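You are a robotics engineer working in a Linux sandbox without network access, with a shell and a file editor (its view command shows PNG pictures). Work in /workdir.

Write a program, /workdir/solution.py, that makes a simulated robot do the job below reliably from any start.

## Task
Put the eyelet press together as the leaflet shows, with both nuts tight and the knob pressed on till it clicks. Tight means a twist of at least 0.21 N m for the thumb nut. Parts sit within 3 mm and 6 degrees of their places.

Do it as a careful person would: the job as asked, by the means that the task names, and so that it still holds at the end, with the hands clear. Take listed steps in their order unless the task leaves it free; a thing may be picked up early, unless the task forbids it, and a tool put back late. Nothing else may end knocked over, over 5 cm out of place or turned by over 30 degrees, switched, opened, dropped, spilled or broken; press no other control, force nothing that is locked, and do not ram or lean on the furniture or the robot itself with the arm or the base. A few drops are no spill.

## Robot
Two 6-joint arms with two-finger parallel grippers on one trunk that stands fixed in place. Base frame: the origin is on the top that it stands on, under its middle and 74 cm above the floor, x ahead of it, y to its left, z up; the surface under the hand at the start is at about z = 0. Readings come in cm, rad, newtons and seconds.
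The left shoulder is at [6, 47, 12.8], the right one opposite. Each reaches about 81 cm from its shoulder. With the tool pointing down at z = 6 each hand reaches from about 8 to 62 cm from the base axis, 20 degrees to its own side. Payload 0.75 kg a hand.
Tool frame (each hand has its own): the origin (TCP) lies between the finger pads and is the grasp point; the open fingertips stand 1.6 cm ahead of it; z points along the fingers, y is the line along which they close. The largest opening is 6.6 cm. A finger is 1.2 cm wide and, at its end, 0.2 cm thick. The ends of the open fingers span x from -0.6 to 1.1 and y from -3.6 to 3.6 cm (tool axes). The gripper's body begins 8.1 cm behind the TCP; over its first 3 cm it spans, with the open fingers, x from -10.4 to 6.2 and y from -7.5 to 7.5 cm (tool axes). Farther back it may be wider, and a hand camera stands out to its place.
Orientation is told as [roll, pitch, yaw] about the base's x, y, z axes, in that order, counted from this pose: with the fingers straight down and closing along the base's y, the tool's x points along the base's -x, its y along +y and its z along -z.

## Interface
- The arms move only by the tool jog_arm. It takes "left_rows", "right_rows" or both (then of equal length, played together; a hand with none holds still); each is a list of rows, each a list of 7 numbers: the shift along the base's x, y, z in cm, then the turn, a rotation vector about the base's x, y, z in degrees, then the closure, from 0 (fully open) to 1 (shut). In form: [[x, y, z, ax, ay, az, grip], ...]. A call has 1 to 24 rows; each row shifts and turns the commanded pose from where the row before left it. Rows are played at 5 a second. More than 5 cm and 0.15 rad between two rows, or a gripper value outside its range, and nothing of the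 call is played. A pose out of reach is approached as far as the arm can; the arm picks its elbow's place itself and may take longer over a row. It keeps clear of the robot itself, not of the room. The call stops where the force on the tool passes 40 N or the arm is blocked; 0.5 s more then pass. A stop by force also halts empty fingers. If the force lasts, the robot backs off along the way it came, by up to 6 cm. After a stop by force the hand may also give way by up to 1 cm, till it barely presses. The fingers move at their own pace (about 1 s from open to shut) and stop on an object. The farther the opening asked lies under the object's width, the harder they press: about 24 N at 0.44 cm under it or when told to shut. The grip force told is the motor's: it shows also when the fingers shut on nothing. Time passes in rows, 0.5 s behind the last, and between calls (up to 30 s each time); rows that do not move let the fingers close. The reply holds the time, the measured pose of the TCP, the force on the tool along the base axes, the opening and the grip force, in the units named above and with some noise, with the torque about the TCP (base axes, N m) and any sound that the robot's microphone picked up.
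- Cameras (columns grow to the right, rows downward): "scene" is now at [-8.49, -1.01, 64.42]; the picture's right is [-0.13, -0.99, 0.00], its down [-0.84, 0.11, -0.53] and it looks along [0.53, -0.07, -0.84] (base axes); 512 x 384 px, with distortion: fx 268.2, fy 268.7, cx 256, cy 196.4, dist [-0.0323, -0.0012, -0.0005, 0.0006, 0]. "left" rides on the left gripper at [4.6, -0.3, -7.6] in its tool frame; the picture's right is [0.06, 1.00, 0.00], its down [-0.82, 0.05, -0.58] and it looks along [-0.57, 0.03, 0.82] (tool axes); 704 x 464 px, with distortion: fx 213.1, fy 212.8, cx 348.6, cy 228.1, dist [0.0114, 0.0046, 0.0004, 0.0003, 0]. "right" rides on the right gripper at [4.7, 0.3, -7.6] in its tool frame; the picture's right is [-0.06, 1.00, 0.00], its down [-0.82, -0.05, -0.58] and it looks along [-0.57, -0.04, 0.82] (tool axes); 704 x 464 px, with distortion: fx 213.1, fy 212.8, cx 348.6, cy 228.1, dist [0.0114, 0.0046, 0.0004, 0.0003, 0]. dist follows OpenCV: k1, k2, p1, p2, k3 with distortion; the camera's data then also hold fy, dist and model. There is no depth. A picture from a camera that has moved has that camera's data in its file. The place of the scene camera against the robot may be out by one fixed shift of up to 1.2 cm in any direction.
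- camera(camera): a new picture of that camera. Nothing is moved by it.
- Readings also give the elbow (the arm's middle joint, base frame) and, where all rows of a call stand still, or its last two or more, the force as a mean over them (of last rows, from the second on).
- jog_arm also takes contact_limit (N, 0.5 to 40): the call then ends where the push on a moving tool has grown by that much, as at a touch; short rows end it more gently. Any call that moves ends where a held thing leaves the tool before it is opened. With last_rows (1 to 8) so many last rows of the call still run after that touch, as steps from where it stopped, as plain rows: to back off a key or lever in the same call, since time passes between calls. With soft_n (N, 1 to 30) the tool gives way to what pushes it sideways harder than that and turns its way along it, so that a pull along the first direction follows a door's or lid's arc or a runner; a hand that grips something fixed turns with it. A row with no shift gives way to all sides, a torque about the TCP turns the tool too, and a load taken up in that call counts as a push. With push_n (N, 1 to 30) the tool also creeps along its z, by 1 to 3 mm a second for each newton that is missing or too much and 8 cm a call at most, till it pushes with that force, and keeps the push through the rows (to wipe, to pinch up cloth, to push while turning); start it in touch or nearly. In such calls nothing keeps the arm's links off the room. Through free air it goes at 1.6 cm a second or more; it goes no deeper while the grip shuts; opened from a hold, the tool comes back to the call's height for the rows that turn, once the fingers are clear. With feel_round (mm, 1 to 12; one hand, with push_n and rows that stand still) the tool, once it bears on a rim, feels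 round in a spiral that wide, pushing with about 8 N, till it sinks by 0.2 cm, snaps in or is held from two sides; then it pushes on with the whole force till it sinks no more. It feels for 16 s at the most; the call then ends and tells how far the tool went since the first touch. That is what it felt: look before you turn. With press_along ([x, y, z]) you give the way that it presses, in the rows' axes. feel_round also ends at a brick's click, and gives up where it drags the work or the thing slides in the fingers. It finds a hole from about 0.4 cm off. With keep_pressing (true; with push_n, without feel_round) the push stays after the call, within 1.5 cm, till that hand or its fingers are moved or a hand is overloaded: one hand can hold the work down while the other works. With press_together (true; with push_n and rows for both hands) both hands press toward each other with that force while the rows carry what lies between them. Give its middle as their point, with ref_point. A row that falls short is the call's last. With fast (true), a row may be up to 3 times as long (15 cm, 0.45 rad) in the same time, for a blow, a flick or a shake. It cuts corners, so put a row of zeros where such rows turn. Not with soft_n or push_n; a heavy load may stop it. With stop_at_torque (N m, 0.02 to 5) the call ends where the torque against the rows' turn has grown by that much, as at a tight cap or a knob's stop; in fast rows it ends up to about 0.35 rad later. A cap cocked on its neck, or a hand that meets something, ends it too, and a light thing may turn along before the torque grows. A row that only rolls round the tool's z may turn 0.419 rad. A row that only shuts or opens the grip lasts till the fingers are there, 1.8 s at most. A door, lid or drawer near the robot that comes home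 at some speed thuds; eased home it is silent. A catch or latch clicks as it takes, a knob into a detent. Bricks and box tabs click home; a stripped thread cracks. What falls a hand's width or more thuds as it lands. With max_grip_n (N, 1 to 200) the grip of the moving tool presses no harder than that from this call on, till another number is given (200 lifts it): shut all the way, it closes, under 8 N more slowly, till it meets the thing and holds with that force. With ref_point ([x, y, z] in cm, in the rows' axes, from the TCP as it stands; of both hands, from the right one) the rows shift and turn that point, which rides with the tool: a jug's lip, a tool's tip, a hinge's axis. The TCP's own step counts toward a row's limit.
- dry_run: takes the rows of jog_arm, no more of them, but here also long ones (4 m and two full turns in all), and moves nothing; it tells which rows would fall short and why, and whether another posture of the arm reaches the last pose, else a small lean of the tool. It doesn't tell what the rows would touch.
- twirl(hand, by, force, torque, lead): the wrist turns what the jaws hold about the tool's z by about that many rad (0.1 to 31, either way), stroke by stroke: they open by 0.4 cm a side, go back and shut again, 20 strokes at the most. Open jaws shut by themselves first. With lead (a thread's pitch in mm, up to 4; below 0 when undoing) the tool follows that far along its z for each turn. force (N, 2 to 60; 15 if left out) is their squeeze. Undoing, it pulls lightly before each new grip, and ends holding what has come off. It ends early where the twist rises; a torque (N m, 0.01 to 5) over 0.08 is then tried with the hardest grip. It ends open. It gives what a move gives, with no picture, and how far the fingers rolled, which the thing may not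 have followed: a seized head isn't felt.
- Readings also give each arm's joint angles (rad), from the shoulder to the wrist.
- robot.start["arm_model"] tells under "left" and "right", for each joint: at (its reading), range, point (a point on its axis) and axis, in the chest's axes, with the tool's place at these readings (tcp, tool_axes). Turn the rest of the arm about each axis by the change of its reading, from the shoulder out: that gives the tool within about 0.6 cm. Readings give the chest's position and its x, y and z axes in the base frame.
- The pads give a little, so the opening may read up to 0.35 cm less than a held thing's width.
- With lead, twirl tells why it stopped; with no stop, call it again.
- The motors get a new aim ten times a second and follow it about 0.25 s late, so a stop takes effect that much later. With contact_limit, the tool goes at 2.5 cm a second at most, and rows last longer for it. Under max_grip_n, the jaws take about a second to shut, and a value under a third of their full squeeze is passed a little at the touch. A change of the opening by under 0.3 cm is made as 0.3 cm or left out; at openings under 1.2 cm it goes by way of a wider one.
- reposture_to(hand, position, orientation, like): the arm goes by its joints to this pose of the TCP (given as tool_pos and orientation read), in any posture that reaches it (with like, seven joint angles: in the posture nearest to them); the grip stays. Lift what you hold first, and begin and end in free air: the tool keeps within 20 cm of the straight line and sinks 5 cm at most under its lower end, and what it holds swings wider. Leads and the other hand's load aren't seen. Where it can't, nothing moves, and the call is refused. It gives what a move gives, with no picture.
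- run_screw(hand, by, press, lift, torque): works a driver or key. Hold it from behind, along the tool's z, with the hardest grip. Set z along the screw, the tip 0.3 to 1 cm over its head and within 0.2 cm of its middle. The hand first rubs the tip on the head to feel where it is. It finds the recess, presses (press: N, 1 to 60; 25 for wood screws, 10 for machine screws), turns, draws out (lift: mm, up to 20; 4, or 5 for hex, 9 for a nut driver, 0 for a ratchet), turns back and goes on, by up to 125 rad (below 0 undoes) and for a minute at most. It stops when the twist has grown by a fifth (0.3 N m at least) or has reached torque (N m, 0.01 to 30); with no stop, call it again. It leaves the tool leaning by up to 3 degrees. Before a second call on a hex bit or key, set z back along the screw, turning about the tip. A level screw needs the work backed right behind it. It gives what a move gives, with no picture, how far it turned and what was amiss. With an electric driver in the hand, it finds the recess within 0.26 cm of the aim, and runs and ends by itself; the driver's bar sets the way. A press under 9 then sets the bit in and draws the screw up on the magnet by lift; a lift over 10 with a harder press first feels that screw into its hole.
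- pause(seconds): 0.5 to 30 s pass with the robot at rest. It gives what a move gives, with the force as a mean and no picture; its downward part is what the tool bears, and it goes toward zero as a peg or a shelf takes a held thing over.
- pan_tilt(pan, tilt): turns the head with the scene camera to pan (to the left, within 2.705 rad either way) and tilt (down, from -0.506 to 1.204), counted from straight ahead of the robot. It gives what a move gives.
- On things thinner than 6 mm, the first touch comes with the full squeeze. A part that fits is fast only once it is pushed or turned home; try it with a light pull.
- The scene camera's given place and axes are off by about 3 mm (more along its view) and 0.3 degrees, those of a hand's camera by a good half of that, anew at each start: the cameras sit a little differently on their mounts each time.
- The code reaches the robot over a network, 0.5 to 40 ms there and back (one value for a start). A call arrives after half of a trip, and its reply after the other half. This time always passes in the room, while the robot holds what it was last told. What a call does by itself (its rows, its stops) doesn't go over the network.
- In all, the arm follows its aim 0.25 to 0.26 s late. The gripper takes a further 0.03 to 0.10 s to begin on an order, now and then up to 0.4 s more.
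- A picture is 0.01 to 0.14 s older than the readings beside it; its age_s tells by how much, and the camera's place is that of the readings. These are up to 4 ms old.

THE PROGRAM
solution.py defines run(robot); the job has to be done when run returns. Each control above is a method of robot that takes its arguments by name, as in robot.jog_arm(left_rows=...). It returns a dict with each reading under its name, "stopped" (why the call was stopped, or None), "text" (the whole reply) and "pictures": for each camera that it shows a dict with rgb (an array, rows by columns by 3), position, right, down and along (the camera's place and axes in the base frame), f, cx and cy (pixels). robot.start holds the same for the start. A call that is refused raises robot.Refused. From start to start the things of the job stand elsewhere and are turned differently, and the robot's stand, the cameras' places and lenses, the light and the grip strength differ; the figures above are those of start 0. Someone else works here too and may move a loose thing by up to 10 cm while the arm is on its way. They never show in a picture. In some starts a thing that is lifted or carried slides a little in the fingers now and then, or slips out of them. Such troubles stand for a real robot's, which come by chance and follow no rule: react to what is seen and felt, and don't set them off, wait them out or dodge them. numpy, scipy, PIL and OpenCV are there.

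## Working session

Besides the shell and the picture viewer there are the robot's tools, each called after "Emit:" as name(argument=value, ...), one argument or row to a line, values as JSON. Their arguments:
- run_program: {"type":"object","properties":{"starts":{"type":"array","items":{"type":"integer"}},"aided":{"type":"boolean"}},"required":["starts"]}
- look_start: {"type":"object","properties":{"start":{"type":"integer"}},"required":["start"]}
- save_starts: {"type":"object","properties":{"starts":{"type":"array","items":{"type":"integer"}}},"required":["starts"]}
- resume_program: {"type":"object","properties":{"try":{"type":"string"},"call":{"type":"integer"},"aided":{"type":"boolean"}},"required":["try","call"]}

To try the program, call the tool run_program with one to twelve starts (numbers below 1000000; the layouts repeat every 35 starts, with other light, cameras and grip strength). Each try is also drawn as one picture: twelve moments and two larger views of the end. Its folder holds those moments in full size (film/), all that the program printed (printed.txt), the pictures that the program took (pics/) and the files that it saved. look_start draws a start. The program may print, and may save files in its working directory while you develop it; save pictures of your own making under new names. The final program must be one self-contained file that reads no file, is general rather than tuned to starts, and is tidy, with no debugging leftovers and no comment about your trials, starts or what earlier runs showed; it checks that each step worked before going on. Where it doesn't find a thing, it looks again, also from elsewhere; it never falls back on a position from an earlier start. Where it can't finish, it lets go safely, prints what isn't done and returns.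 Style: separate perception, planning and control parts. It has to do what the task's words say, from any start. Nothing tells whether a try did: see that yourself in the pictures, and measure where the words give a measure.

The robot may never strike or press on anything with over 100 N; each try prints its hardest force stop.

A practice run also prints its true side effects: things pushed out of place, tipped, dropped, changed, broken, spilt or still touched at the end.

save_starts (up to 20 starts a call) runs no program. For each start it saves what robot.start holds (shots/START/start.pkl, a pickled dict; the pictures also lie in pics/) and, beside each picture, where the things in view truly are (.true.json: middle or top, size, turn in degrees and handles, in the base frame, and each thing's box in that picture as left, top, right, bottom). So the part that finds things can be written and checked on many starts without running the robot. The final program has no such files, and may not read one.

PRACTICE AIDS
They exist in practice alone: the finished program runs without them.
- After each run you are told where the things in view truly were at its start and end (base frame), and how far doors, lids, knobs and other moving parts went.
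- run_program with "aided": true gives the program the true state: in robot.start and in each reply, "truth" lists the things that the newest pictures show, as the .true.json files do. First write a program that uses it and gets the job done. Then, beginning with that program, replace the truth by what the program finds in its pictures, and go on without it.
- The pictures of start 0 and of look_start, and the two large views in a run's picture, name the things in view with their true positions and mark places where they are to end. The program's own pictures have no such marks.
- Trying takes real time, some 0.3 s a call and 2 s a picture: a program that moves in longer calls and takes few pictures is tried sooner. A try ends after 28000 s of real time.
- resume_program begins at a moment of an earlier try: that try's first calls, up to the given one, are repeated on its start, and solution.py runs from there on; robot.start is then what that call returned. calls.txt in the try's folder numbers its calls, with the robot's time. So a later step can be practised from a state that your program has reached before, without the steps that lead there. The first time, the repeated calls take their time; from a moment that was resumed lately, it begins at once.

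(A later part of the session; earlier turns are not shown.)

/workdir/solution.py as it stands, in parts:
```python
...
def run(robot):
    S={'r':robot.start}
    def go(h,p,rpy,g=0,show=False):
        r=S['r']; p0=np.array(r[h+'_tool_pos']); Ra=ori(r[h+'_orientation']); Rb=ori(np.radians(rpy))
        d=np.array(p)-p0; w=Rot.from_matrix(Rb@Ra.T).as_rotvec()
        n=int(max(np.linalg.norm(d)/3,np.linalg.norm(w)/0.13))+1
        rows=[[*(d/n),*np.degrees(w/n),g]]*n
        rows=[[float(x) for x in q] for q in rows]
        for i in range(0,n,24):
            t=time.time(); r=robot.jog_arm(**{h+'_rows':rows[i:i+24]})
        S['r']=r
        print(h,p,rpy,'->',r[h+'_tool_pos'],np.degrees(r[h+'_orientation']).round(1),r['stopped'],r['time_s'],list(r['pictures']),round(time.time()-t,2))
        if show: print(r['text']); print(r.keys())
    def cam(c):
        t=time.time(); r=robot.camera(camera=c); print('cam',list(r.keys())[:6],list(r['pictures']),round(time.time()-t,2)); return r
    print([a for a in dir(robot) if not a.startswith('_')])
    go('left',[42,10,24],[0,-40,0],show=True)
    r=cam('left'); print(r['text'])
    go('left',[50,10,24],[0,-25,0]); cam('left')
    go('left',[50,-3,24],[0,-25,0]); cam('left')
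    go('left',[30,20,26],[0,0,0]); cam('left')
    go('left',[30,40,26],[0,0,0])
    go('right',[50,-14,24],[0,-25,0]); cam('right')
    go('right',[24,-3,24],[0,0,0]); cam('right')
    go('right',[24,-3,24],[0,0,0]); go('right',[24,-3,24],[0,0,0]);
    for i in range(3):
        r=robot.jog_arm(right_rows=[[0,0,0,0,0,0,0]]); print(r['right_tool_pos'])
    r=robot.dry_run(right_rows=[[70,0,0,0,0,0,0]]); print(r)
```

Emit:
run_program(
  starts=[0],
  aided=true,
)

```text
start 0: the program ran to its end; ended at 19 s after 19 calls; force stops 0; side effects: none; picture: runs/004_start0/film.png
truly, at the start (base frame, cm): bottom die middle [27.0, 13.0, 5.2], turned -90.0 degrees; edge guide middle [15.3, 32.3, 1.8], turned -54.0 degrees; return spring middle [21.7, 14.9, 3.2], turned 108.0 degrees; return spring middle [8.5, 18.6, 2.3], turned 45.0 degrees; ram bar middle [41.3, 28.5, 1.7], turned -64.0 degrees; top die middle [30.9, 33.9, 3.2], turned 144.0 degrees; press head middle [27.9, -40.6, 4.0], turned 79.0 degrees; plunger middle [29.8, 28.9, 3.4], turned 144.0 degrees; cam lever middle [36.1, -3.3, 5.5], turned 162.0 degrees; pivot pin middle [28.6, -29.0, 3.1], turned -92.0 degrees; thumb nut middle [15.4, -26.5, 1.7], turned 1.0 degrees; thumb nut middle [7.7, -24.0, 0.8], turned -30.0 degrees; lever knob middle [7.1, -31.8, 1.8], turned 28.0 degrees; packing card middle [52.5, 74.8, 6.4], turned 0.0 degrees; roll of pouch cloth middle [50.4, -75.0, 4.2], turned -180.0 degrees; packing card middle [52.5, 78.4, 6.4], turned 0.0 degrees
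truly, at the end (base frame, cm): bottom die middle [27.0, 13.0, 5.2], turned -90.0 degrees; edge guide middle [15.3, 32.3, 1.8], turned -54.0 degrees; return spring middle [21.7, 14.9, 3.2], turned 108.0 degrees; return spring middle [8.5, 18.6, 2.3], turned 45.0 degrees; ram bar middle [41.3, 28.5, 1.7], turned -64.0 degrees; top die middle [30.9, 33.9, 3.2], turned 144.0 degrees; press head middle [27.9, -40.6, 4.0], turned 79.0 degrees; plunger middle [29.8, 28.9, 3.4], turned 144.0 degrees; cam lever middle [36.1, -3.3, 5.5], turned 162.0 degrees; pivot pin middle [28.6, -29.0, 3.1], turned -92.0 degrees; thumb nut middle [15.4, -26.5, 1.7], turned 1.0 degrees; thumb nut middle [7.7, -24.0, 0.8], turned -30.0 degrees; lever knob middle [7.1, -31.8, 1.8], turned 28.0 degrees; press bed middle [24.0, -3.0, 8.3], turned -90.0 degrees; press kit board middle [29.0, -3.0, 2.5], turned -90.0 degrees; press leaflet middle [57.7, -7.1, 13.3], turned -92.0 degrees
] 0.76
[23.92, -2.9, 23.64]
[23.93, -2.91, 23.64]
[23.93, -2.92, 23.65]
{'stopped': None, 'text': 'right hand would fall short: row 1 (row 1: the arm is stretched; short by 60.7 cm and 0.0 rad; no clear posture reaches the last pose from here)', 'right hand would fall short': 'row 1 (row 1: the arm is stretched; short by 60.7 cm and 0.0 rad; no clear posture reaches the last pose from here)', 'truth': [{'name': 'bottom die', 'centre': [27.0, 13.0, 5.2], 'size': [2.8, 2.8, 3.4], 'yaw': -90.0, 'tilt': 0, 'foot_top_z': [3.5, 6.9]}, {'name': 'edge guide', 'centre': [15.3, 32.3, 1.8], 'size': [8.4, 1.4, 1.8], 'yaw': -54.0, 'tilt': 0, 'foot_top_z': [0.9, 2.7]}, {'name': 'return spring', 'centre': [21.7, 14.9, 3.2], 'size': [2.3, 2.3, 4.6], 'yaw': 108.0, 'tilt': 0, 'foot_top_z': [0.9, 5.5]}, {'name': 'return spring', 'centre':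 [8.5, 18.6, 2.3], 'size': [2.3, 2.3, 4.6], 'yaw': 45.0, 'tilt': 0, 'foot_top_z': [0.0, 4.6]}, {'name': 'ram bar', 'centre': [41.3, 28.5, 1.7], 'size': [16.4, 3.2, 1.6], 'yaw': -64.0, 'tilt': 0, 'foot_top_z': [0.9, 2.5]}, {'name': 'top die', 'centre': [30.9, 33.9, 3.2], 'size': [2.4, 2.4, 4.6], 'yaw': 144.0, 'tilt': 0, 'foot_top_z': [0.9, 5.5]}, {'name': 'press head', 'centre': [27.9, -40.6, 4.0], 'size': [16.4, 4.2, 6.2], 'yaw': 79.0, 'tilt': 0, 'foot_top_z': [0.9, 7.1]}, {'name': 'plunger', 'centre': [29.8, 28.9, 3.4], 'size': [2.1, 2.1, 5.0], 'yaw': 144.0, 'tilt': 0, 'foot_top_z': [0.9, 5.9]}, {'name': 'cam lever', 'centre': [36.1, -3.3, 5.5], 'size': [4.0, 2.5, 9.2], 'yaw': 162.0, 'tilt': 0, 'foot_top_z': [0.9, 10.1]}, {'name': 'pivot pin', 'centre': [28.6, -29.0, 3.1], 'size': [1.6, 1.6, 6.5], 'yaw': -92.0, 'tilt': 117, 'foot_top_z': [0.9, 5.3]}, {'name': 'thumb nut', 'centre': [15.4, -26.5, 1.7], 'size': [2.8, 2.8, 1.5], 'yaw': 1.0, 'tilt': 0, 'foot_top_z': [0.9, 2.4]}, {'name': 'thumb nut', 'centre': [7.7, -24.0, 0.8], 'size': [2.8, 2.8, 1.5], 'yaw': -30.0, 'tilt': 0, 'foot_top_z': [0.0, 1.5]}, {'name': 'lever knob', 'centre': [7.1, -31.8, 1.8], 'size': [3.0, 3.0, 3.6], 'yaw': 28.0, 'tilt': 0, 'foot_top_z': [0.0, 3.6]}, {'name': 'press bed', 'centre': [24.0, -3.0, 8.3], 'size': [19.0, 11.0, 14.8], 'yaw': -90.0, 'tilt': 0, 'foot_top_z': [0.9, 15.7]}, {'name': 'press kit board', 'centre': [29.0, -3.0, 2.5], 'size': [76.0, 33.0, 4.9], 'yaw': -90.0, 'tilt': 0, 'foot_top_z': [0.0, 4.9]}, {'name': 'press leaflet', 'centre': [57.7, -7.1, 13.3], 'size': [42.0, 19.3, 26.5], 'yaw': -92.0, 'tilt': 0, 'foot_top_z': [0.0, 26.5]}], 'pictures': {}}
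```

```bash
cd /workdir && ls -R runs/004_start0 | head -60; cut -c1-400 runs/004_start0/printed.txt | head -70; cat runs/004_start0/calls.txt | cut -c1-150
```

```text
runs/004_start0:
calls.txt
film
film.png
pics
printed.txt
solution.py

runs/004_start0/film:
00_0s.png
01_0s.png
02_5s.png
03_5s.png
04_5s.png
05_12s.png
06_12s.png
07_18s.png
08_18s.png
09_18s.png
10_19s.png
11_19s.png

runs/004_start0/pics:
000_left.json
000_left.png
000_right.json
000_right.png
000_scene.json
000_scene.png
002_left.json
002_left.png
004_left.json
004_left.png
007_left.json
007_left.png
009_left.json
009_left.png
013_right.json
013_right.png
015_right.json
015_right.png
['Refused', 'start']
left [42, 10, 24] [0, -40, 0] -> [41.99, 10.29, 23.37] [  1.6 -39.7  -1.1] None 3.2 [] 2.83
time_s: 3.2
left_tool_pos: [41.99, 10.29, 23.37]
left_orientation: [0.028, -0.693, -0.019]
left_ft_force: [-3.1, 4.4, -2.1]
left_moment: [0.0, 0.01, 0.02]
left_opening: 6.61
left_grip_force: 0.1
left_joint angles: [1.011, 0.269, 0.0, 1.349, -0.63, 1.199, 1.138]
left_elbow: [13.3, 35.4, 40.1]
right_tool_pos: [35.91, -46.93, 27.19]
right_orientation: [-0.005, 0.019, 0.002]
right_ft_force: [0.3, 0.7, 0.1]
right_moment: [0.0, 0.01, 0.02]
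right_opening: 6.61
right_grip_force: 0.1
right_joint angles: [0.005, -0.178, 0.0, 1.623, -0.005, 1.717, 0.002]
right_elbow: [6.51, -47.01, 43.4]
left joints allow a turn about the tool's z of: [4.189, -1.92]
chest position: [0.01, -0.01, 12.78]
chest axes: [[1.0, 0.0, 0.0], [0.0, 1.0, 0.0], [0.0, 0.0, 1.0]]
head pan, tilt: [-0.133, 1.007]
dict_keys(['stopped', 'text', 'time_s', 'left_tool_pos', 'left_orientation', 'left_ft_force', 'left_moment', 'left_opening', 'left_grip_force', 'left_joint angles', 'left_elbow', 'right_tool_pos', 'right_orientation', 'right_ft_force', 'right_moment', 'right_opening', 'right_grip_force', 'right_joint angles', 'right_elbow', "left joints allow a turn about the tool's z of", 'chest position', 'chest
cam ['stopped', 'text', 'taken', 'truth', 'pictures'] ['left'] 1.26
taken
left [50, 10, 24] [0, -25, 0] -> [49.81, 9.87, 23.65] [ -0.1 -25.6   0.6] None 4.3 [] 1.14
cam ['stopped', 'text', 'taken', 'truth', 'pictures'] ['left'] 1.18
left [50, -3, 24] [0, -25, 0] -> [50.07, 7.74, 23.91] [ -0.4 -25.3   0.8] None 5.2 [] 0.92
cam ['stopped', 'text', 'taken', 'truth', 'pictures'] ['left'] 1.49
left [30, 20, 26] [0, 0, 0] -> [30.32, 19.92, 26.34] [ 0.2 -0.4  0.2] None 7.5 [] 1.98
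cam ['stopped', 'text', 'taken', 'truth', 'pictures'] ['left'] 1.22
left [30, 40, 26] [0, 0, 0] -> [29.64, 39.48, 26.41] [-0.6  0.2  0.1] None 9.4 [] 1.71
right [50, -14, 24] [0, -25, 0] -> [49.87, -14.41, 23.42] [ -0.8 -24.5   0.5] None 12.3 [] 2.5
cam ['stopped', 'text', 'taken', 'truth', 'pictures'] ['right'] 1.49
right [24, -3, 24] [0, 0, 0] -> [24.33, -2.94, 24.18] [-0.7 -1.3 -0.1] None 14.9 [] 2.39
cam ['stopped', 'text', 'taken', 'truth', 'pictures'] ['right'] 1.36
right [24, -3, 24] [0, 0, 0] -> [23.84, -2.58, 23.71] [0.  0.2 0.2] None 15.8 [] 0.74
right [24, -3, 24] [0, 0, 0] -> [23.93, -2.88, 23.67] [-0.3  0.4 -0.1] None 16.6 [] 0.76
[23.92, -2.9, 23.64]
[23.93, -2.91, 23.64]
[23.93, -2.92, 23.65]
{'stopped': None, 'text': 'right hand would fall short: row 1 (row 1: the arm is stretched; short by 60.7 cm and 0.0 rad; no clear posture reaches the last pose from here)', 'right hand would fall short': 'row 1 (row 1: the arm is stretched; short by 60.7 cm and 0.0 rad; no clear posture reaches the last pose from here)', 'truth': [{'name': 'bottom die', 'centre': [27.0, 13.0, 5.2], 'size': [2.8, 
1 3.2 s jog_arm
2 3.2 s camera
3 4.3 s jog_arm
4 4.4 s camera
5 5.2 s jog_arm
6 5.2 s camera
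7 7.5 s jog_arm
8 7.5 s camera
9 9.4 s jog_arm
10 12.3 s jog_arm
11 12.4 s camera
12 14.9 s jog_arm
13 14.9 s camera
14 15.8 s jog_arm
15 16.6 s jog_arm
16 17.3 s jog_arm
17 18.0 s jog_arm
18 18.8 s jog_arm
19 18.8 s dry_run
```

```bash
cd /workdir && cat > dev/mont.py <<'E'
import sys,numpy as np
from PIL import Image
# usage: mont.py out cols scale rot(0/180) crop(x0,y0,x1,y1 or -) files...
out,cols,sc,rot,crop=sys.argv[1:6]; cols=int(cols); sc=float(sc)
ims=[]
for f in sys.argv[6:]:
    im=Image.open(f).convert('RGB')
    if crop!='-': im=im.crop(tuple(map(int,crop.split(','))))
    if rot!='0': im=im.rotate(180)
    ims.append(im.resize((int(im.width*sc),int(im.height*sc)),Image.LANCZOS))
w=max(i.width for i in ims);h=max(i.height for i in ims)
M=Image.new('RGB',(w*min(cols,len(ims)),h*((len(ims)+cols-1)//cols)))
for k,i in enumerate(ims): M.paste(i,(w*(k%cols),h*(k//cols)))
M.save('/workdir/view/'+out+'.png')
E
cd runs/004_start0/pics; python3 /workdir/dev/mont.py a 2 1 180 - 002_left.png 004_left.png 009_left.png 013_right.png 015_right.png
```

```text
(no output)
```

View /workdir/view/a.png

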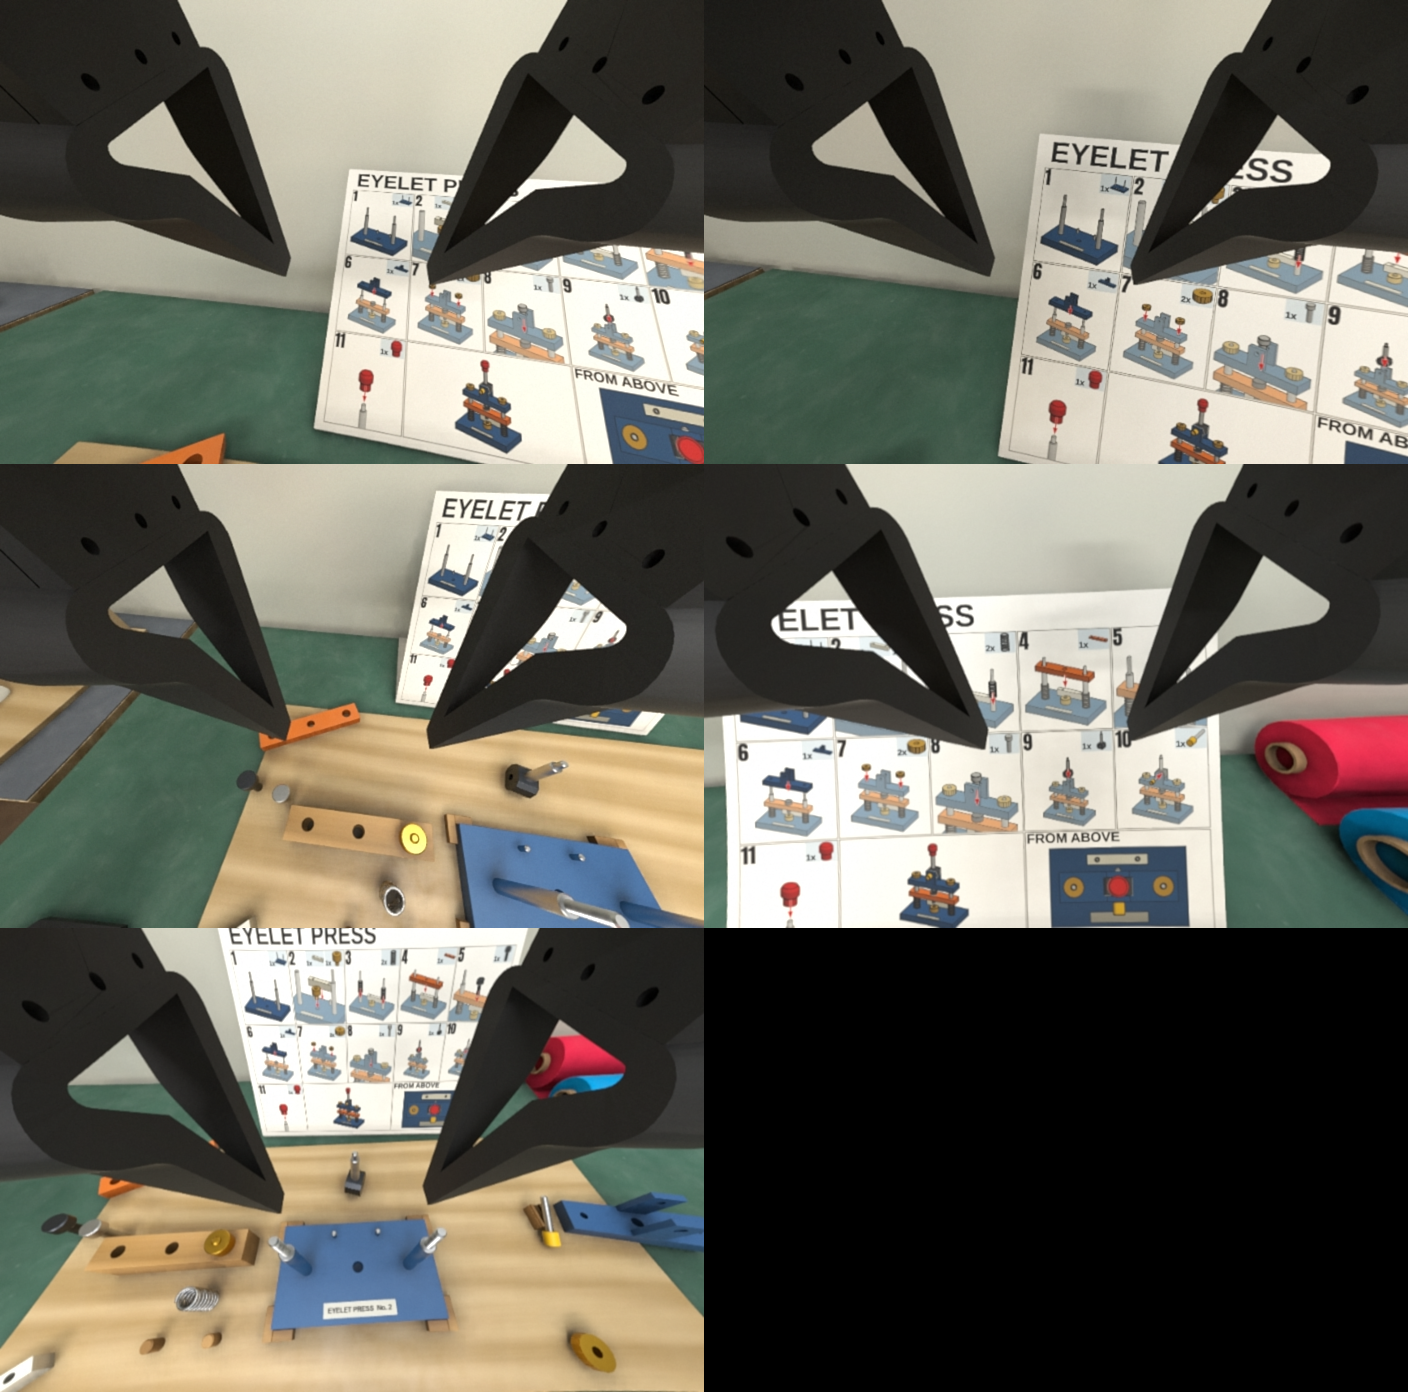

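```bash
cd /workdir && python3 - <<'E'
s=open('solution.py').read()
s=s[:s.index("    print([a for")]+'''
    go('left',[44,8,24],[0,-55,-10]); go('left',[55,6,22],[0,-55,-10]); cam('left')
    go('left',[52,2,15],[0,-50,-10]); cam('left')
    go('left',[44,8,24],[0,-55,-10]); go('left',[30,40,26],[0,0,0])
    go('right',[44,-18,24],[0,-55,10]); go('right',[55,-20,22],[0,-55,5]); cam('right')
    go('right',[52,-21,15],[0,-50,5]); cam('right')
    go('right',[49,-12,9],[0,-35,5]); cam('right')
'''
open('solution.py','w').write(s)
E
```

```text
(no output)
```

Emit:
run_program(
  starts=[0],
)

```text
start 0: the program ran to its end; ended at 17 s after 14 calls; force stops 0; side effects: none; picture: runs/005_start0/film.png
truly, at the start (base frame, cm): bottom die middle [27.0, 13.0, 5.2], turned -90.0 degrees; edge guide middle [15.3, 32.3, 1.8], turned -54.0 degrees; return spring middle [21.7, 14.9, 3.2], turned 108.0 degrees; return spring middle [8.5, 18.6, 2.3], turned 45.0 degrees; ram bar middle [41.3, 28.5, 1.7], turned -64.0 degrees; top die middle [30.9, 33.9, 3.2], turned 144.0 degrees; press head middle [27.9, -40.6, 4.0], turned 79.0 degrees; plunger middle [29.8, 28.9, 3.4], turned 144.0 degrees; cam lever middle [36.1, -3.3, 5.5], turned 162.0 degrees; pivot pin middle [28.6, -29.0, 3.1], turned -92.0 degrees; thumb nut middle [15.4, -26.5, 1.7], turned 1.0 degrees; thumb nut middle [7.7, -24.0, 0.8], turned -30.0 degrees; lever knob middle [7.1, -31.8, 1.8], turned 28.0 degrees; packing card middle [52.5, 74.8, 6.4], turned 0.0 degrees; roll of pouch cloth middle [50.4, -75.0, 4.2], turned -180.0 degrees; packing card middle [52.5, 78.4, 6.4], turned 0.0 degrees
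truly, at the end (base frame, cm): bottom die middle [27.0, 13.0, 5.2], turned -90.0 degrees; edge guide middle [15.3, 32.3, 1.8], turned -54.0 degrees; return spring middle [21.7, 14.9, 3.2], turned 108.0 degrees; return spring middle [8.5, 18.6, 2.3], turned 45.0 degrees; ram bar middle [41.3, 28.5, 1.7], turned -64.0 degrees; top die middle [30.9, 33.9, 3.2], turned 144.0 degrees; press head middle [27.9, -40.6, 4.0], turned 79.0 degrees; plunger middle [29.8, 28.9, 3.4], turned 144.0 degrees; cam lever middle [36.1, -3.3, 5.5], turned 162.0 degrees; pivot pin middle [28.6, -29.0, 3.1], turned -92.0 degrees; thumb nut middle [15.4, -26.5, 1.7], turned 1.0 degrees; thumb nut middle [7.7, -24.0, 0.8], turned -30.0 degrees; lever knob middle [7.1, -31.8, 1.8], turned 28.0 degrees; press leaflet middle [57.7, -7.1, 13.3], turned -92.0 degrees; press kit board middle [29.0, -3.0, 2.5], turned -90.0 degrees; press bed middle [24.0, -3.0, 8.3], turned -90.0 degrees
left [44, 8, 24] [0, -55, -10] -> [44.15, 8.47, 23.12] [  1.7 -54.3 -11.4] None 3.4 [] 2.29
left [55, 6, 22] [0, -55, -10] -> [54.33, 5.96, 21.68] [  0.  -55.4  -9.9] None 4.7 [] 0.96
cam ['stopped', 'text', 'taken', 'pictures'] ['left'] 1.06
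left [52, 2, 15] [0, -50, -10] -> [52.33, 2.12, 15.19] [  0.5 -50.1 -10.3] None 5.8 [] 0.89
cam ['stopped', 'text', 'taken', 'pictures'] ['left'] 1.22
left [44, 8, 24] [0, -55, -10] -> [44.45, 7.6, 23.95] [  0.  -54.7 -10.1] None 7.4 [] 1.08
left [30, 40, 26] [0, 0, 0] -> [30.01, 39.67, 27.36] [-0.6 -1.3  1. ] None 10.3 [] 1.84
right [44, -18, 24] [0, -55, 10] -> [43.9, -18.51, 23.58] [ -0.6 -54.5  10.2] None 13.1 [] 1.92
right [55, -20, 22] [0, -55, 5] -> [55.01, -19.64, 21.6] [ -0.5 -55.1   5.8] None 14.5 [] 1.84
cam ['stopped', 'text', 'taken', 'pictures'] ['right'] 1.16
right [52, -21, 15] [0, -50, 5] -> [52.37, -21.17, 14.79] [ -0.5 -49.7   5. ] None 15.7 [] 1.21
cam ['stopped', 'text', 'taken', 'pictures'] ['right'] 1.18
right [49, -12, 9] [0, -35, 5] -> [48.66, -12.36, 9.47] [  0.5 -35.7   4.7] None 17.0 [] 1.13
cam ['stopped', 'text', 'taken', 'pictures'] ['right'] 1.12
```

```bash
cd /workdir/runs/005_start0/pics; python3 /workdir/dev/mont.py a 2 1.3 180 40,0,680,330 $(ls 0*.png | grep -v 000_)
```

```text
(no output)
```

View /workdir/view/a.png

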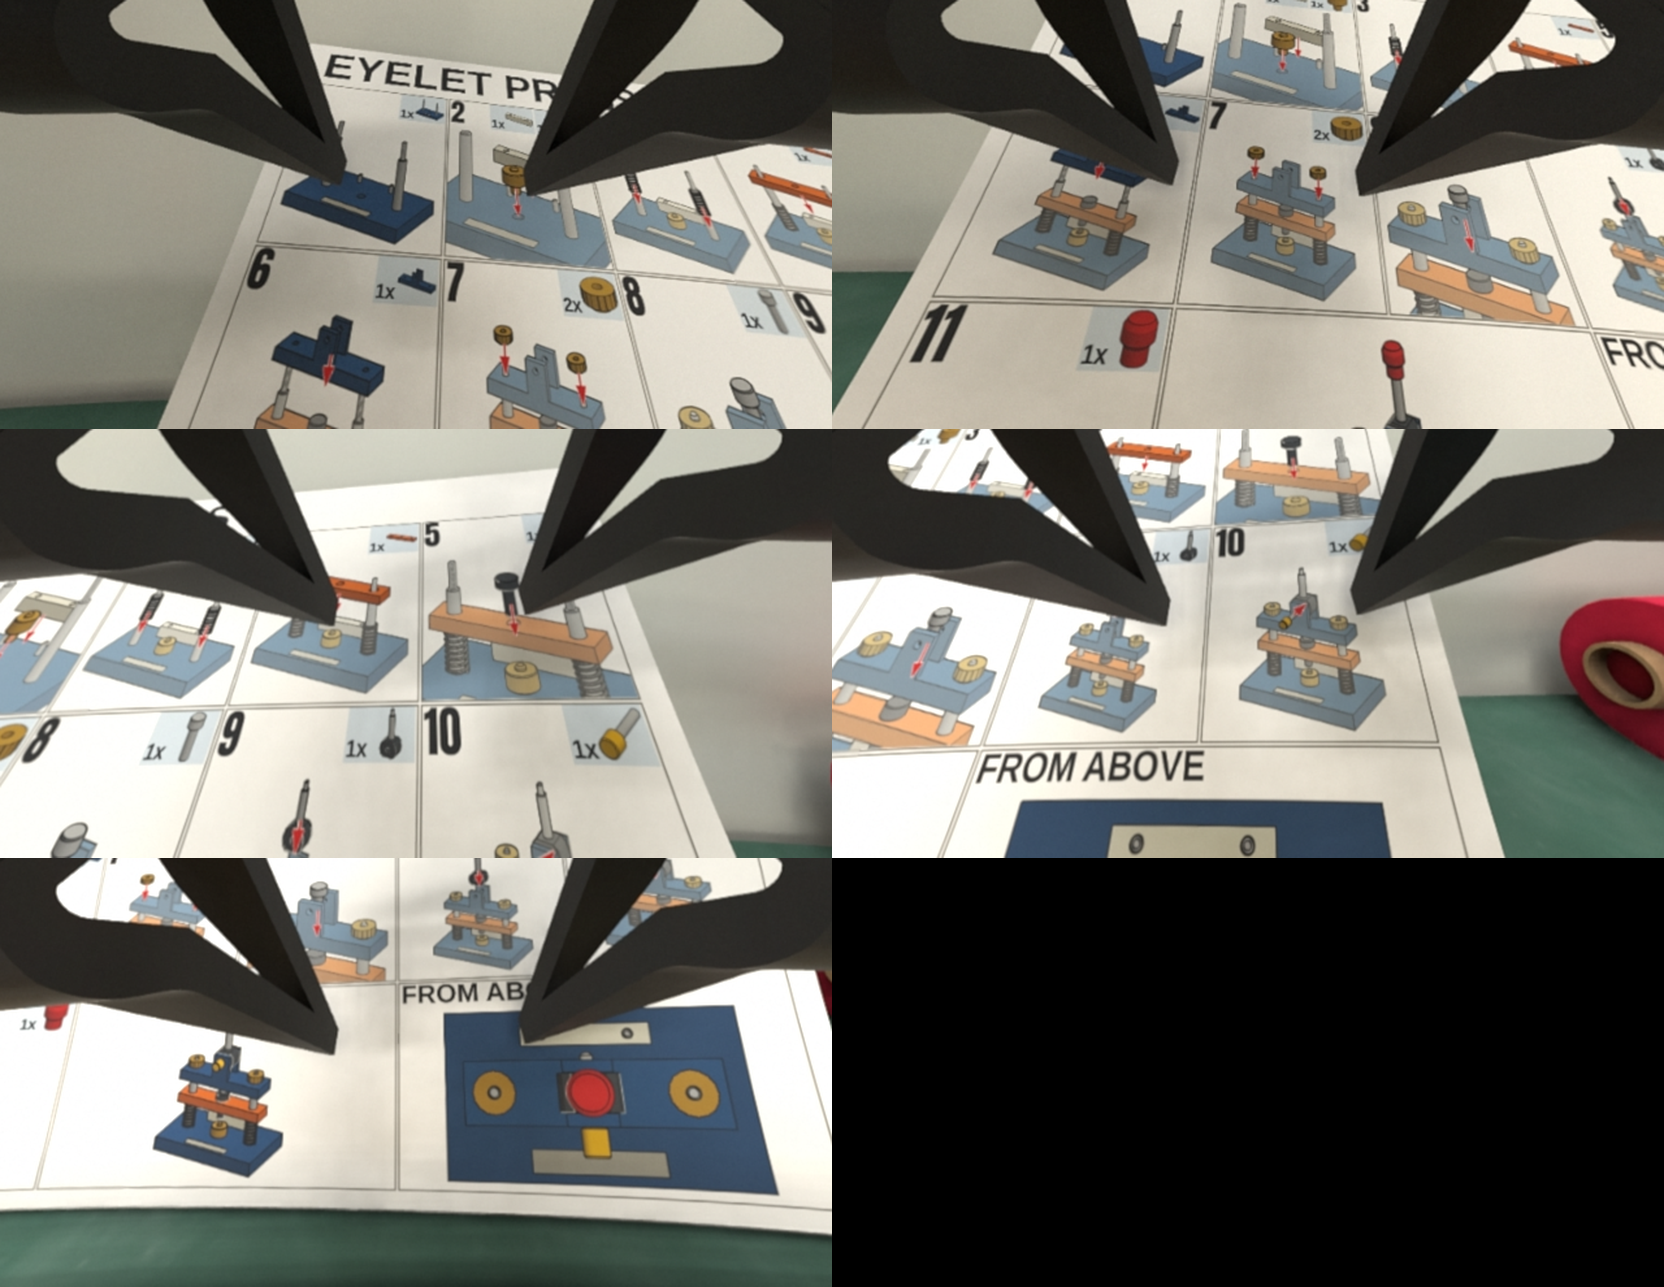

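View /workdir/runs/005_start0/film.png

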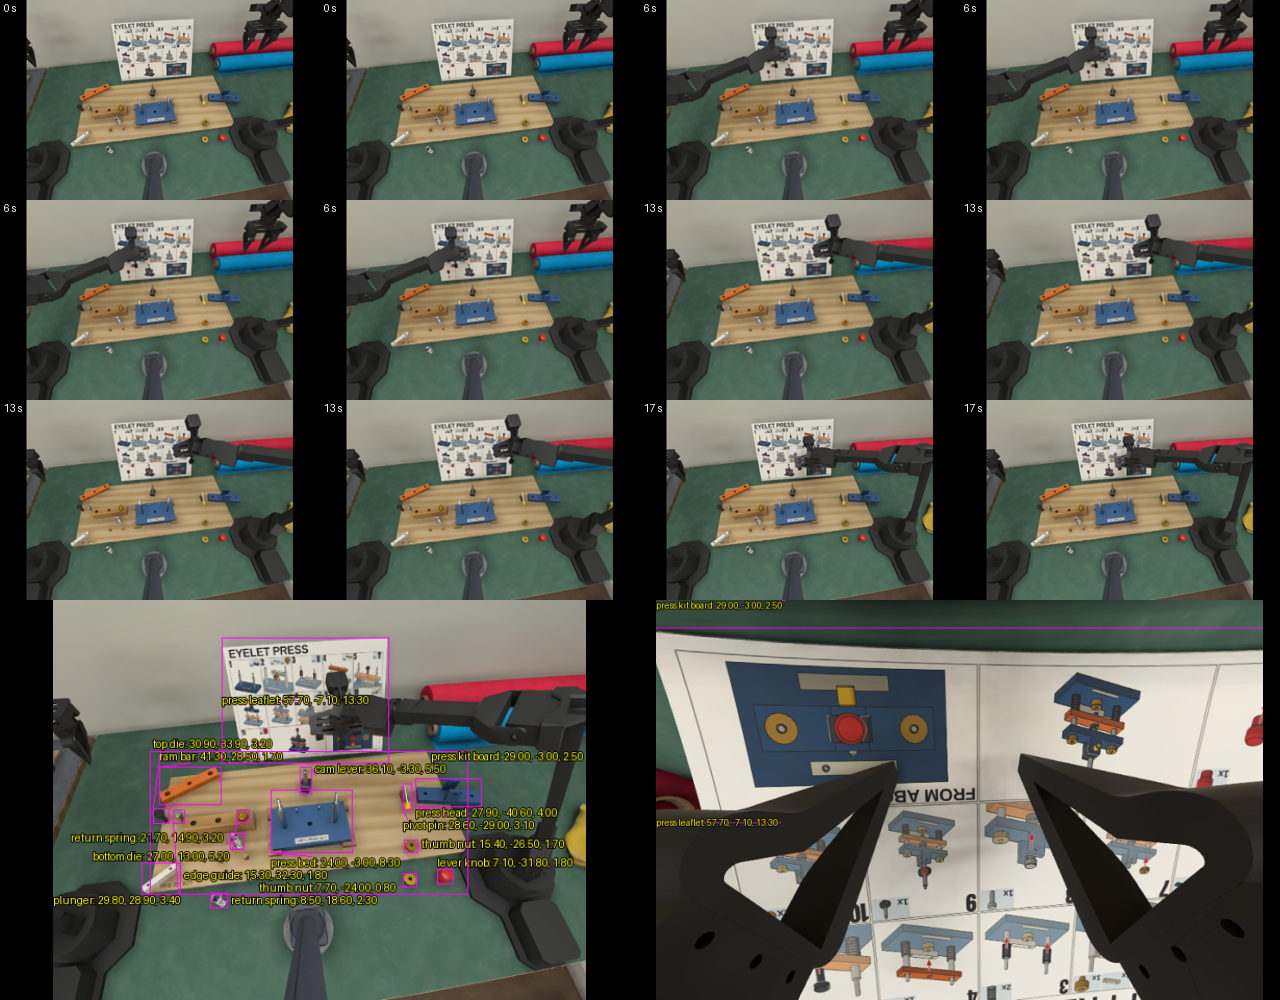

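```bash
cd /workdir; python3 -c "
from PIL import Image
print(Image.open('runs/005_start0/film/00_0s.png').size)
import pickle,numpy as np
for s in range(0,35,3):
    d=pickle.load(open(f'shots/{s}/start.pkl','rb'))
    p=d['pictures']
    print(s,d['head pan, tilt'],[(c,p[c]['f'],p[c]['cx'],p[c]['cy'],p[c]['dist'][:2].tolist(),p[c]['rgb'].shape[:2]) for c in ('scene','left')],p['scene']['position'],d['chest position'],d['arm_model']['left']['point'][1])
"
```

```text
(640, 400)
0 [-0.133, 1.007] [('scene', 268.2, 256.0, 196.4, [-0.0323, -0.0012], (384, 512)), ('left', 213.1, 348.6, 228.1, [0.0114, 0.0046], (464, 704))] [-8.49 -1.01 64.42] [0.01, -0.01, 12.78] [6.0, 47.0, 0.0]
3 [-0.199, 0.998] [('scene', 242.4, 256.0, 196.4, [-0.0323, -0.0012], (384, 512)), ('left', 213.1, 348.6, 228.1, [0.0114, 0.0046], (464, 704))] [-8.52 -1.51 64.48] [0.0, 0.01, 12.79] [6.0, 47.0, 0.0]
6 [-0.058, 1.045] [('scene', 257.5, 256.0, 196.4, [-0.0323, -0.0012], (384, 512)), ('left', 213.1, 348.6, 228.1, [0.0114, 0.0046], (464, 704))] [-8.73 -0.41 64.13] [-0.01, -0.01, 12.81] [6.0, 47.0, 0.0]
9 [-0.106, 0.977] [('scene', 257.9, 256.0, 196.4, [-0.0323, -0.0012], (384, 512)), ('left', 213.1, 348.6, 228.1, [0.0114, 0.0046], (464, 704))] [-8.28 -0.83 64.64] [-0.0, -0.02, 12.79] [6.0, 47.0, 0.0]
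12 [0.168, 1.065] [('scene', 226.2, 256.0, 196.4, [-0.0323, -0.0012], (384, 512)), ('left', 213.1, 348.6, 228.1, [0.0114, 0.0046], (464, 704))] [-8.97  1.19 63.99] [0.0, 0.01, 12.8] [6.0, 47.0, 0.0]
15 [0.101, 1.07] [('scene', 233.9, 256.0, 196.4, [-0.0323, -0.0012], (384, 512)), ('left', 213.1, 348.6, 228.1, [0.0114, 0.0046], (464, 704))] [-8.95  0.71 63.95] [-0.0, -0.0, 12.78] [6.0, 47.0, 0.0]
18 [0.155, 0.99] [('scene', 254.7, 256.0, 196.4, [-0.0323, -0.0012], (384, 512)), ('left', 213.1, 348.6, 228.1, [0.0114, 0.0046], (464, 704))] [-8.4   1.19 64.55] [-0.02, -0.01, 12.81] [6.0, 47.0, 0.0]
21 [0.033, 1.073] [('scene', 283.1, 256.0, 196.4, [-0.0323, -0.0012], (384, 512)), ('left', 213.1, 348.6, 228.1, [0.0114, 0.0046], (464, 704))] [-8.94  0.23 63.93] [0.01, 0.02, 12.79] [6.0, 47.0, 0.0]
24 [-0.077, 1.096] [('scene', 232.0, 256.0, 196.4, [-0.0323, -0.0012], (384, 512)), ('left', 213.1, 348.6, 228.1, [0.0114, 0.0046], (464, 704))] [-9.14 -0.53 63.76] [-0.01, -0.0, 12.8] [6.0, 47.0, 0.0]
27 [0.129, 1.08] [('scene', 245.4, 256.0, 196.4, [-0.0323, -0.0012], (384, 512)), ('left', 213.1, 348.6, 228.1, [0.0114, 0.0046], (464, 704))] [-9.05  0.9  63.88] [-0.0, 0.0, 12.8] [6.0, 47.0, 0.0]
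30 [-0.073, 1.152] [('scene', 229.2, 256.0, 196.4, [-0.0323, -0.0012], (384, 512)), ('left', 213.1, 348.6, 228.1, [0.0114, 0.0046], (464, 704))] [-9.58 -0.48 63.41] [-0.01, -0.01, 12.8] [6.0, 47.0, 0.0]
33 [0.012, 1.023] [('scene', 273.0, 256.0, 196.4, [-0.0323, -0.0012], (384, 512)), ('left', 213.1, 348.6, 228.1, [0.0114, 0.0046], (464, 704))] [-8.55  0.09 64.29] [0.01, -0.01, 12.79] [6.0, 47.0, 0.0]
```

```bash
cd /workdir && cat > dev/x_lib.py <<'E'
import numpy as np, pickle, time, cv2
from scipy.spatial.transform import Rotation as Rot
R0=np.diag([-1.,1,-1])
def ori(o): return Rot.from_euler('xyz',o).as_matrix()@R0
def pose(p,R):
    T=np.eye(4); T[:3,:3]=R; T[:3,3]=p; return T
def rx(a): return Rot.from_rotvec([a,0,0]).as_matrix()
def ry(a): return Rot.from_rotvec([0,a,0]).as_matrix()
def rz(a): return Rot.from_rotvec([0,0,a]).as_matrix()
SG={'left':np.array([-1,1,1,-1,1,-1.]),'right':np.ones(6)}
SH={'left':np.array([6,47,12.79]),'right':np.array([6,-47,12.79])}
L1=30.585; A1=0.1960; L2=30.; L3=20.0
TW=np.array([[0,0,1.],[0,1,0],[-1,0,0]])
def jq(r,h): return np.array(r[h+'_joint angles'])[[0,1,3,4,5,6]]*SG[h]
def fk(h,q):
    R=rz(q[0]); p=SH[h]+R@ry(q[1]+A1)@[0,0,L1]
    R=R@ry(q[1]+q[2]-np.pi/2); p=p+R@[L2,0,0]
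    R=R@rx(q[3])@ry(q[4])@rx(q[5]); p=p+R@[L3,0,0]
    return pose(p,R@TW)
def ik(h,T):
    w=T[:3,3]-L3*T[:3,2]-SH[h]; q0=np.arctan2(w[1],w[0]); r=np.hypot(w[0],w[1]); d=np.hypot(r,w[2])
    if d>L1+L2: return None
    a=np.arctan2(r,w[2])-np.arccos((L1**2+d*d-L2**2)/(2*L1*d)); e=np.pi-np.arccos((L1**2+L2**2-d*d)/(2*L1*L2))
    q1=a-A1; q2=e+A1
    M=(rz(q0)@ry(q1+q2-np.pi/2)).T@T[:3,:3]@TW.T
    return np.array([q0,q1,q2,np.arctan2(M[1,0],-M[2,0]),np.arccos(np.clip(M[0,0],-1,1)),np.arctan2(M[0,1],M[0,2])])
def tp(r,h): return pose(r[h+'_tool_pos'],ori(r[h+'_orientation']))
class X:
    def __init__(s,robot):
        s.robot=robot; s.r=robot.start; s.log=[]; s.cmd={h:tp(s.r,h) for h in SG}; s.g={h:0 for h in SG}
        s.rec('start',None)
    def rec(s,kind,h,**k):
        s.log.append(dict(kind=kind,h=h,r={a:b for a,b in s.r.items() if a!='pictures'},cmd={a:b.copy() for a,b in s.cmd.items()},**k))
    def to(s,h,T,g=None,n=None,hold=0,**kw):
        if g is not None: s.g[h]=g
        A=s.cmd[h]; d=T[:3,3]-A[:3,3]; w=Rot.from_matrix(T[:3,:3]@A[:3,:3].T).as_rotvec()
        n=n or int(max(np.linalg.norm(d)/3.5,np.linalg.norm(w)/0.13))+1
        rows=[[float(x) for x in [*(d/n),*np.degrees(w/n),s.g[h]]]]*n+[[0,0,0,0,0,0,s.g[h]]]*hold
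        for i in range(0,len(rows),24):
            s.r=s.robot.jog_arm(**{h+'_rows':rows[i:i+24]},**kw)
            if s.r['stopped']: print('STOP',s.r['stopped'])
        s.cmd[h]=T.copy(); s.rec('move',h)
    def go(s,h,p,rpy,**k):
        T=pose(p,ori(np.radians(rpy)))
        if ik(h,T) is None: print('unreachable',p,rpy); return
        s.to(h,T,**k)
    def cam(s,c,tag=''):
        r=s.robot.camera(camera=c); s.rec('pic',c,pic=r['pictures'][c],truth=r.get('truth'),tag=tag)
    def save(s): pickle.dump(s.log,open('log.pkl','wb'))
def run(robot):
    x=X(robot)
    try: main(x)
    finally: x.save()
E
cat > dev/x1.py <<'E'
def main(x):
    L,R='left','right'
    def v(h,p,rpy,tag): x.go(h,p,rpy,hold=1); x.cam(h,tag)
    x.go(L,[28,15,22],[0,0,0])
    v(L,[28,-3,21],[0,0,0],'bed'); v(L,[28,-3,20],[0,-20,0],'bed'); v(L,[26,-1,20],[0,-20,-60],'bed')
    v(L,[25,3,19.5],[0,-35,-20],'post')
    v(L,[26,-3,20],[0,0,0],'bed');v(L,[26,-3,12],[0,0,0],'bed'); x.go(L,[26,-3,22],[0,0,0])
    x.go(L,[28,14,22],[0,0,0])
    v(L,[28,13,11],[0,-35,-20],'bd')
    v(L,[23,15,10],[0,-30,-20],'sp')
    v(L,[9,17,8],[0,0,-80],'sp');v(L,[9,17,8],[0,-35,-80],'sp')
    v(L,[17,30,8],[0,0,-50],'eg')
    x.go(L,[25,31,12],[0,0,0])
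    v(L,[31,31.5,9],[0,0,0],'tdpl');v(L,[31,31.5,9],[0,-35,0],'tdpl')
    v(L,[43,29,8],[0,0,20],'ram')
    x.go(L,[30,40,26],[0,0,0])
    v(R,[30,-41,12],[0,0,-10],'hd'); v(R,[30,-41,11],[0,-35,-10],'hd'); v(R,[28,-39,11],[0,-25,70],'hd')
    v(R,[29,-29,9],[0,0,0],'pin');v(R,[28,-27,9],[0,-10,80],'pin')
    v(R,[16,-25,6],[0,0,60],'nut');v(R,[16,-25,6],[0,-35,60],'nut')
    v(R,[8,-30,8],[0,0,60],'kn');v(R,[8,-30,8],[0,-15,60],'kn')
    x.go(R,[30,-20,24],[0,0,60])
    v(R,[37,-2,15],[0,-10,75],'cam'); v(R,[37,-7,10],[0,-25,85],'cam')
    x.go(R,[37,-10,24],[0,0,60]);  v(R,[25,-8,20],[0,-25,60],'bed');v(R,[26,-3,21],[0,0,30],'bed')
E
cat dev/x_lib.py dev/x1.py > solution.py
```

```text
(no output)
```

Emit:
run_program(
  starts=[0],
  aided=true,
)

```text
start 0: the program ran to its end; ended at 63 s after 59 calls; force stops 0; side effects: none; picture: runs/006_start0/film.png
truly, at the start (base frame, cm): bottom die middle [27.0, 13.0, 5.2], turned -90.0 degrees; edge guide middle [15.3, 32.3, 1.8], turned -54.0 degrees; return spring middle [21.7, 14.9, 3.2], turned 108.0 degrees; return spring middle [8.5, 18.6, 2.3], turned 45.0 degrees; ram bar middle [41.3, 28.5, 1.7], turned -64.0 degrees; top die middle [30.9, 33.9, 3.2], turned 144.0 degrees; press head middle [27.9, -40.6, 4.0], turned 79.0 degrees; plunger middle [29.8, 28.9, 3.4], turned 144.0 degrees; cam lever middle [36.1, -3.3, 5.5], turned 162.0 degrees; pivot pin middle [28.6, -29.0, 3.1], turned -92.0 degrees; thumb nut middle [15.4, -26.5, 1.7], turned 1.0 degrees; thumb nut middle [7.7, -24.0, 0.8], turned -30.0 degrees; lever knob middle [7.1, -31.8, 1.8], turned 28.0 degrees; packing card middle [52.5, 74.8, 6.4], turned 0.0 degrees; roll of pouch cloth middle [50.4, -75.0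, 4.2], turned -180.0 degrees; packing card middle [52.5, 78.4, 6.4], turned 0.0 degrees
truly, at the end (base frame, cm): bottom die middle [27.3, 21.5, 5.2], turned -112.0 degrees; edge guide middle [16.1, 41.3, 1.8], turned -56.0 degrees; return spring middle [22.1, 23.5, 3.2], turned 107.0 degrees; return spring middle [8.5, 18.6, 2.3], turned 45.0 degrees; ram bar middle [42.1, 36.7, 1.7], turned -65.0 degrees; top die middle [31.6, 40.9, 1.9], turned 158.0 degrees; press head middle [27.2, -32.1, 4.0], turned 78.0 degrees; plunger middle [28.3, 38.4, 1.8], turned 54.0 degrees; cam lever middle [36.2, 5.0, 5.5], turned 161.0 degrees; pivot pin middle [27.2, -20.4, 2.7], turned -104.0 degrees; thumb nut middle [15.0, -17.7, 1.7], turned 0.0 degrees; thumb nut middle [7.7, -24.0, 0.8], turned -30.0 degrees; lever knob middle [7.1, -31.8, 1.8], turned 28.0 degrees; press bed middle [24.0, 5.7, 8.3], turned -91.0 degrees; press kit board middle [29.1, 5.5, 2.5], turned -91.0 degrees; press leaflet middle [57.7, -7.1, 13.3], turned -92.0 degrees
unreachable [28, -3, 21] [0, 0, 0]
unreachable [26, -3, 22] [0, 0, 0]
```

```bash
cd /workdir && sed -i "s/v(L,\[26,-3,20\],\[0,0,0\],'bed');v(L,\[26,-3,12\],\[0,0,0\],'bed'); x.go(L,\[26,-3,22\],\[0,0,0\])/v(L,[25,-3,20],[0,-10,0],'bed');v(L,[25,-3,13],[0,-10,0],'bed'); x.go(L,[25,-3,20],[0,-10,0])/" dev/x1.py && cat dev/x_lib.py dev/x1.py > solution.py; sed -i "s/print('unreachable',p,rpy); return/raise ValueError((p,rpy))/; s/v(L,\[28,-3,21\],\[0,0,0\],'bed'); //" solution.py dev/x_lib.py dev/x1.py
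```

```text
(no output)
```

Emit:
run_program(
  starts=[0],
  aided=true,
)

```text
start 0: the program ran to its end; ended at 63 s after 59 calls; force stops 0; side effects: none; picture: runs/007_start0/film.png
truly, at the start (base frame, cm): bottom die middle [27.0, 13.0, 5.2], turned -90.0 degrees; edge guide middle [15.3, 32.3, 1.8], turned -54.0 degrees; return spring middle [21.7, 14.9, 3.2], turned 108.0 degrees; return spring middle [8.5, 18.6, 2.3], turned 45.0 degrees; ram bar middle [41.3, 28.5, 1.7], turned -64.0 degrees; top die middle [30.9, 33.9, 3.2], turned 144.0 degrees; press head middle [27.9, -40.6, 4.0], turned 79.0 degrees; plunger middle [29.8, 28.9, 3.4], turned 144.0 degrees; cam lever middle [36.1, -3.3, 5.5], turned 162.0 degrees; pivot pin middle [28.6, -29.0, 3.1], turned -92.0 degrees; thumb nut middle [15.4, -26.5, 1.7], turned 1.0 degrees; thumb nut middle [7.7, -24.0, 0.8], turned -30.0 degrees; lever knob middle [7.1, -31.8, 1.8], turned 28.0 degrees; packing card middle [52.5, 74.8, 6.4], turned 0.0 degrees; roll of pouch cloth middle [50.4, -75.0, 4.2], turned -180.0 degrees; packing card middle [52.5, 78.4, 6.4], turned 0.0 degrees
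truly, at the end (base frame, cm): bottom die middle [27.0, 13.0, 5.2], turned -90.0 degrees; edge guide middle [15.3, 32.3, 1.8], turned -54.0 degrees; return spring middle [21.7, 14.9, 3.2], turned 108.0 degrees; return spring middle [8.5, 18.6, 2.3], turned 45.0 degrees; ram bar middle [41.3, 28.5, 1.7], turned -64.0 degrees; top die middle [30.9, 33.9, 3.2], turned 144.0 degrees; press head middle [27.9, -40.6, 4.0], turned 79.0 degrees; plunger middle [29.8, 28.9, 3.4], turned 144.0 degrees; cam lever middle [36.1, -3.3, 5.5], turned 162.0 degrees; pivot pin middle [28.6, -29.0, 3.1], turned -92.0 degrees; thumb nut middle [15.4, -26.5, 1.7], turned 1.0 degrees; thumb nut middle [7.7, -24.0, 0.8], turned -30.0 degrees; lever knob middle [7.1, -31.8, 1.8], turned 28.0 degrees; press bed middle [24.0, -3.0, 8.3], turned -90.0 degrees; press kit board middle [29.0, -3.0, 2.5], turned -90.0 degrees; press leaflet middle [57.7, -7.1, 13.3], turned -92.0 degrees
```

```bash
cd /workdir/runs/007_start0; ls; cd pics; F=($(ls 0*.png | grep -v 000_)); echo ${F[@]}; python3 /workdir/dev/mont.py a 3 1.0 180 80,0,620,300 ${F[@]:0:15};  python3 /workdir/dev/mont.py b 3 1.0 180 80,0,620,300 ${F[@]:15:15}
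```

```text
calls.txt
film
film.png
log.pkl
pics
printed.txt
solution.py
003_left.png 006_left.png 008_left.png 010_left.png 013_left.png 017_left.png 020_left.png 022_left.png 024_left.png 027_left.png 030_left.png 032_left.png 035_left.png 038_right.png 041_right.png 043_right.png 046_right.png 048_right.png 050_right.png 053_right.png 055_right.png 057_right.png 061_right.png 063_right.png 067_right.png 069_right.png
```

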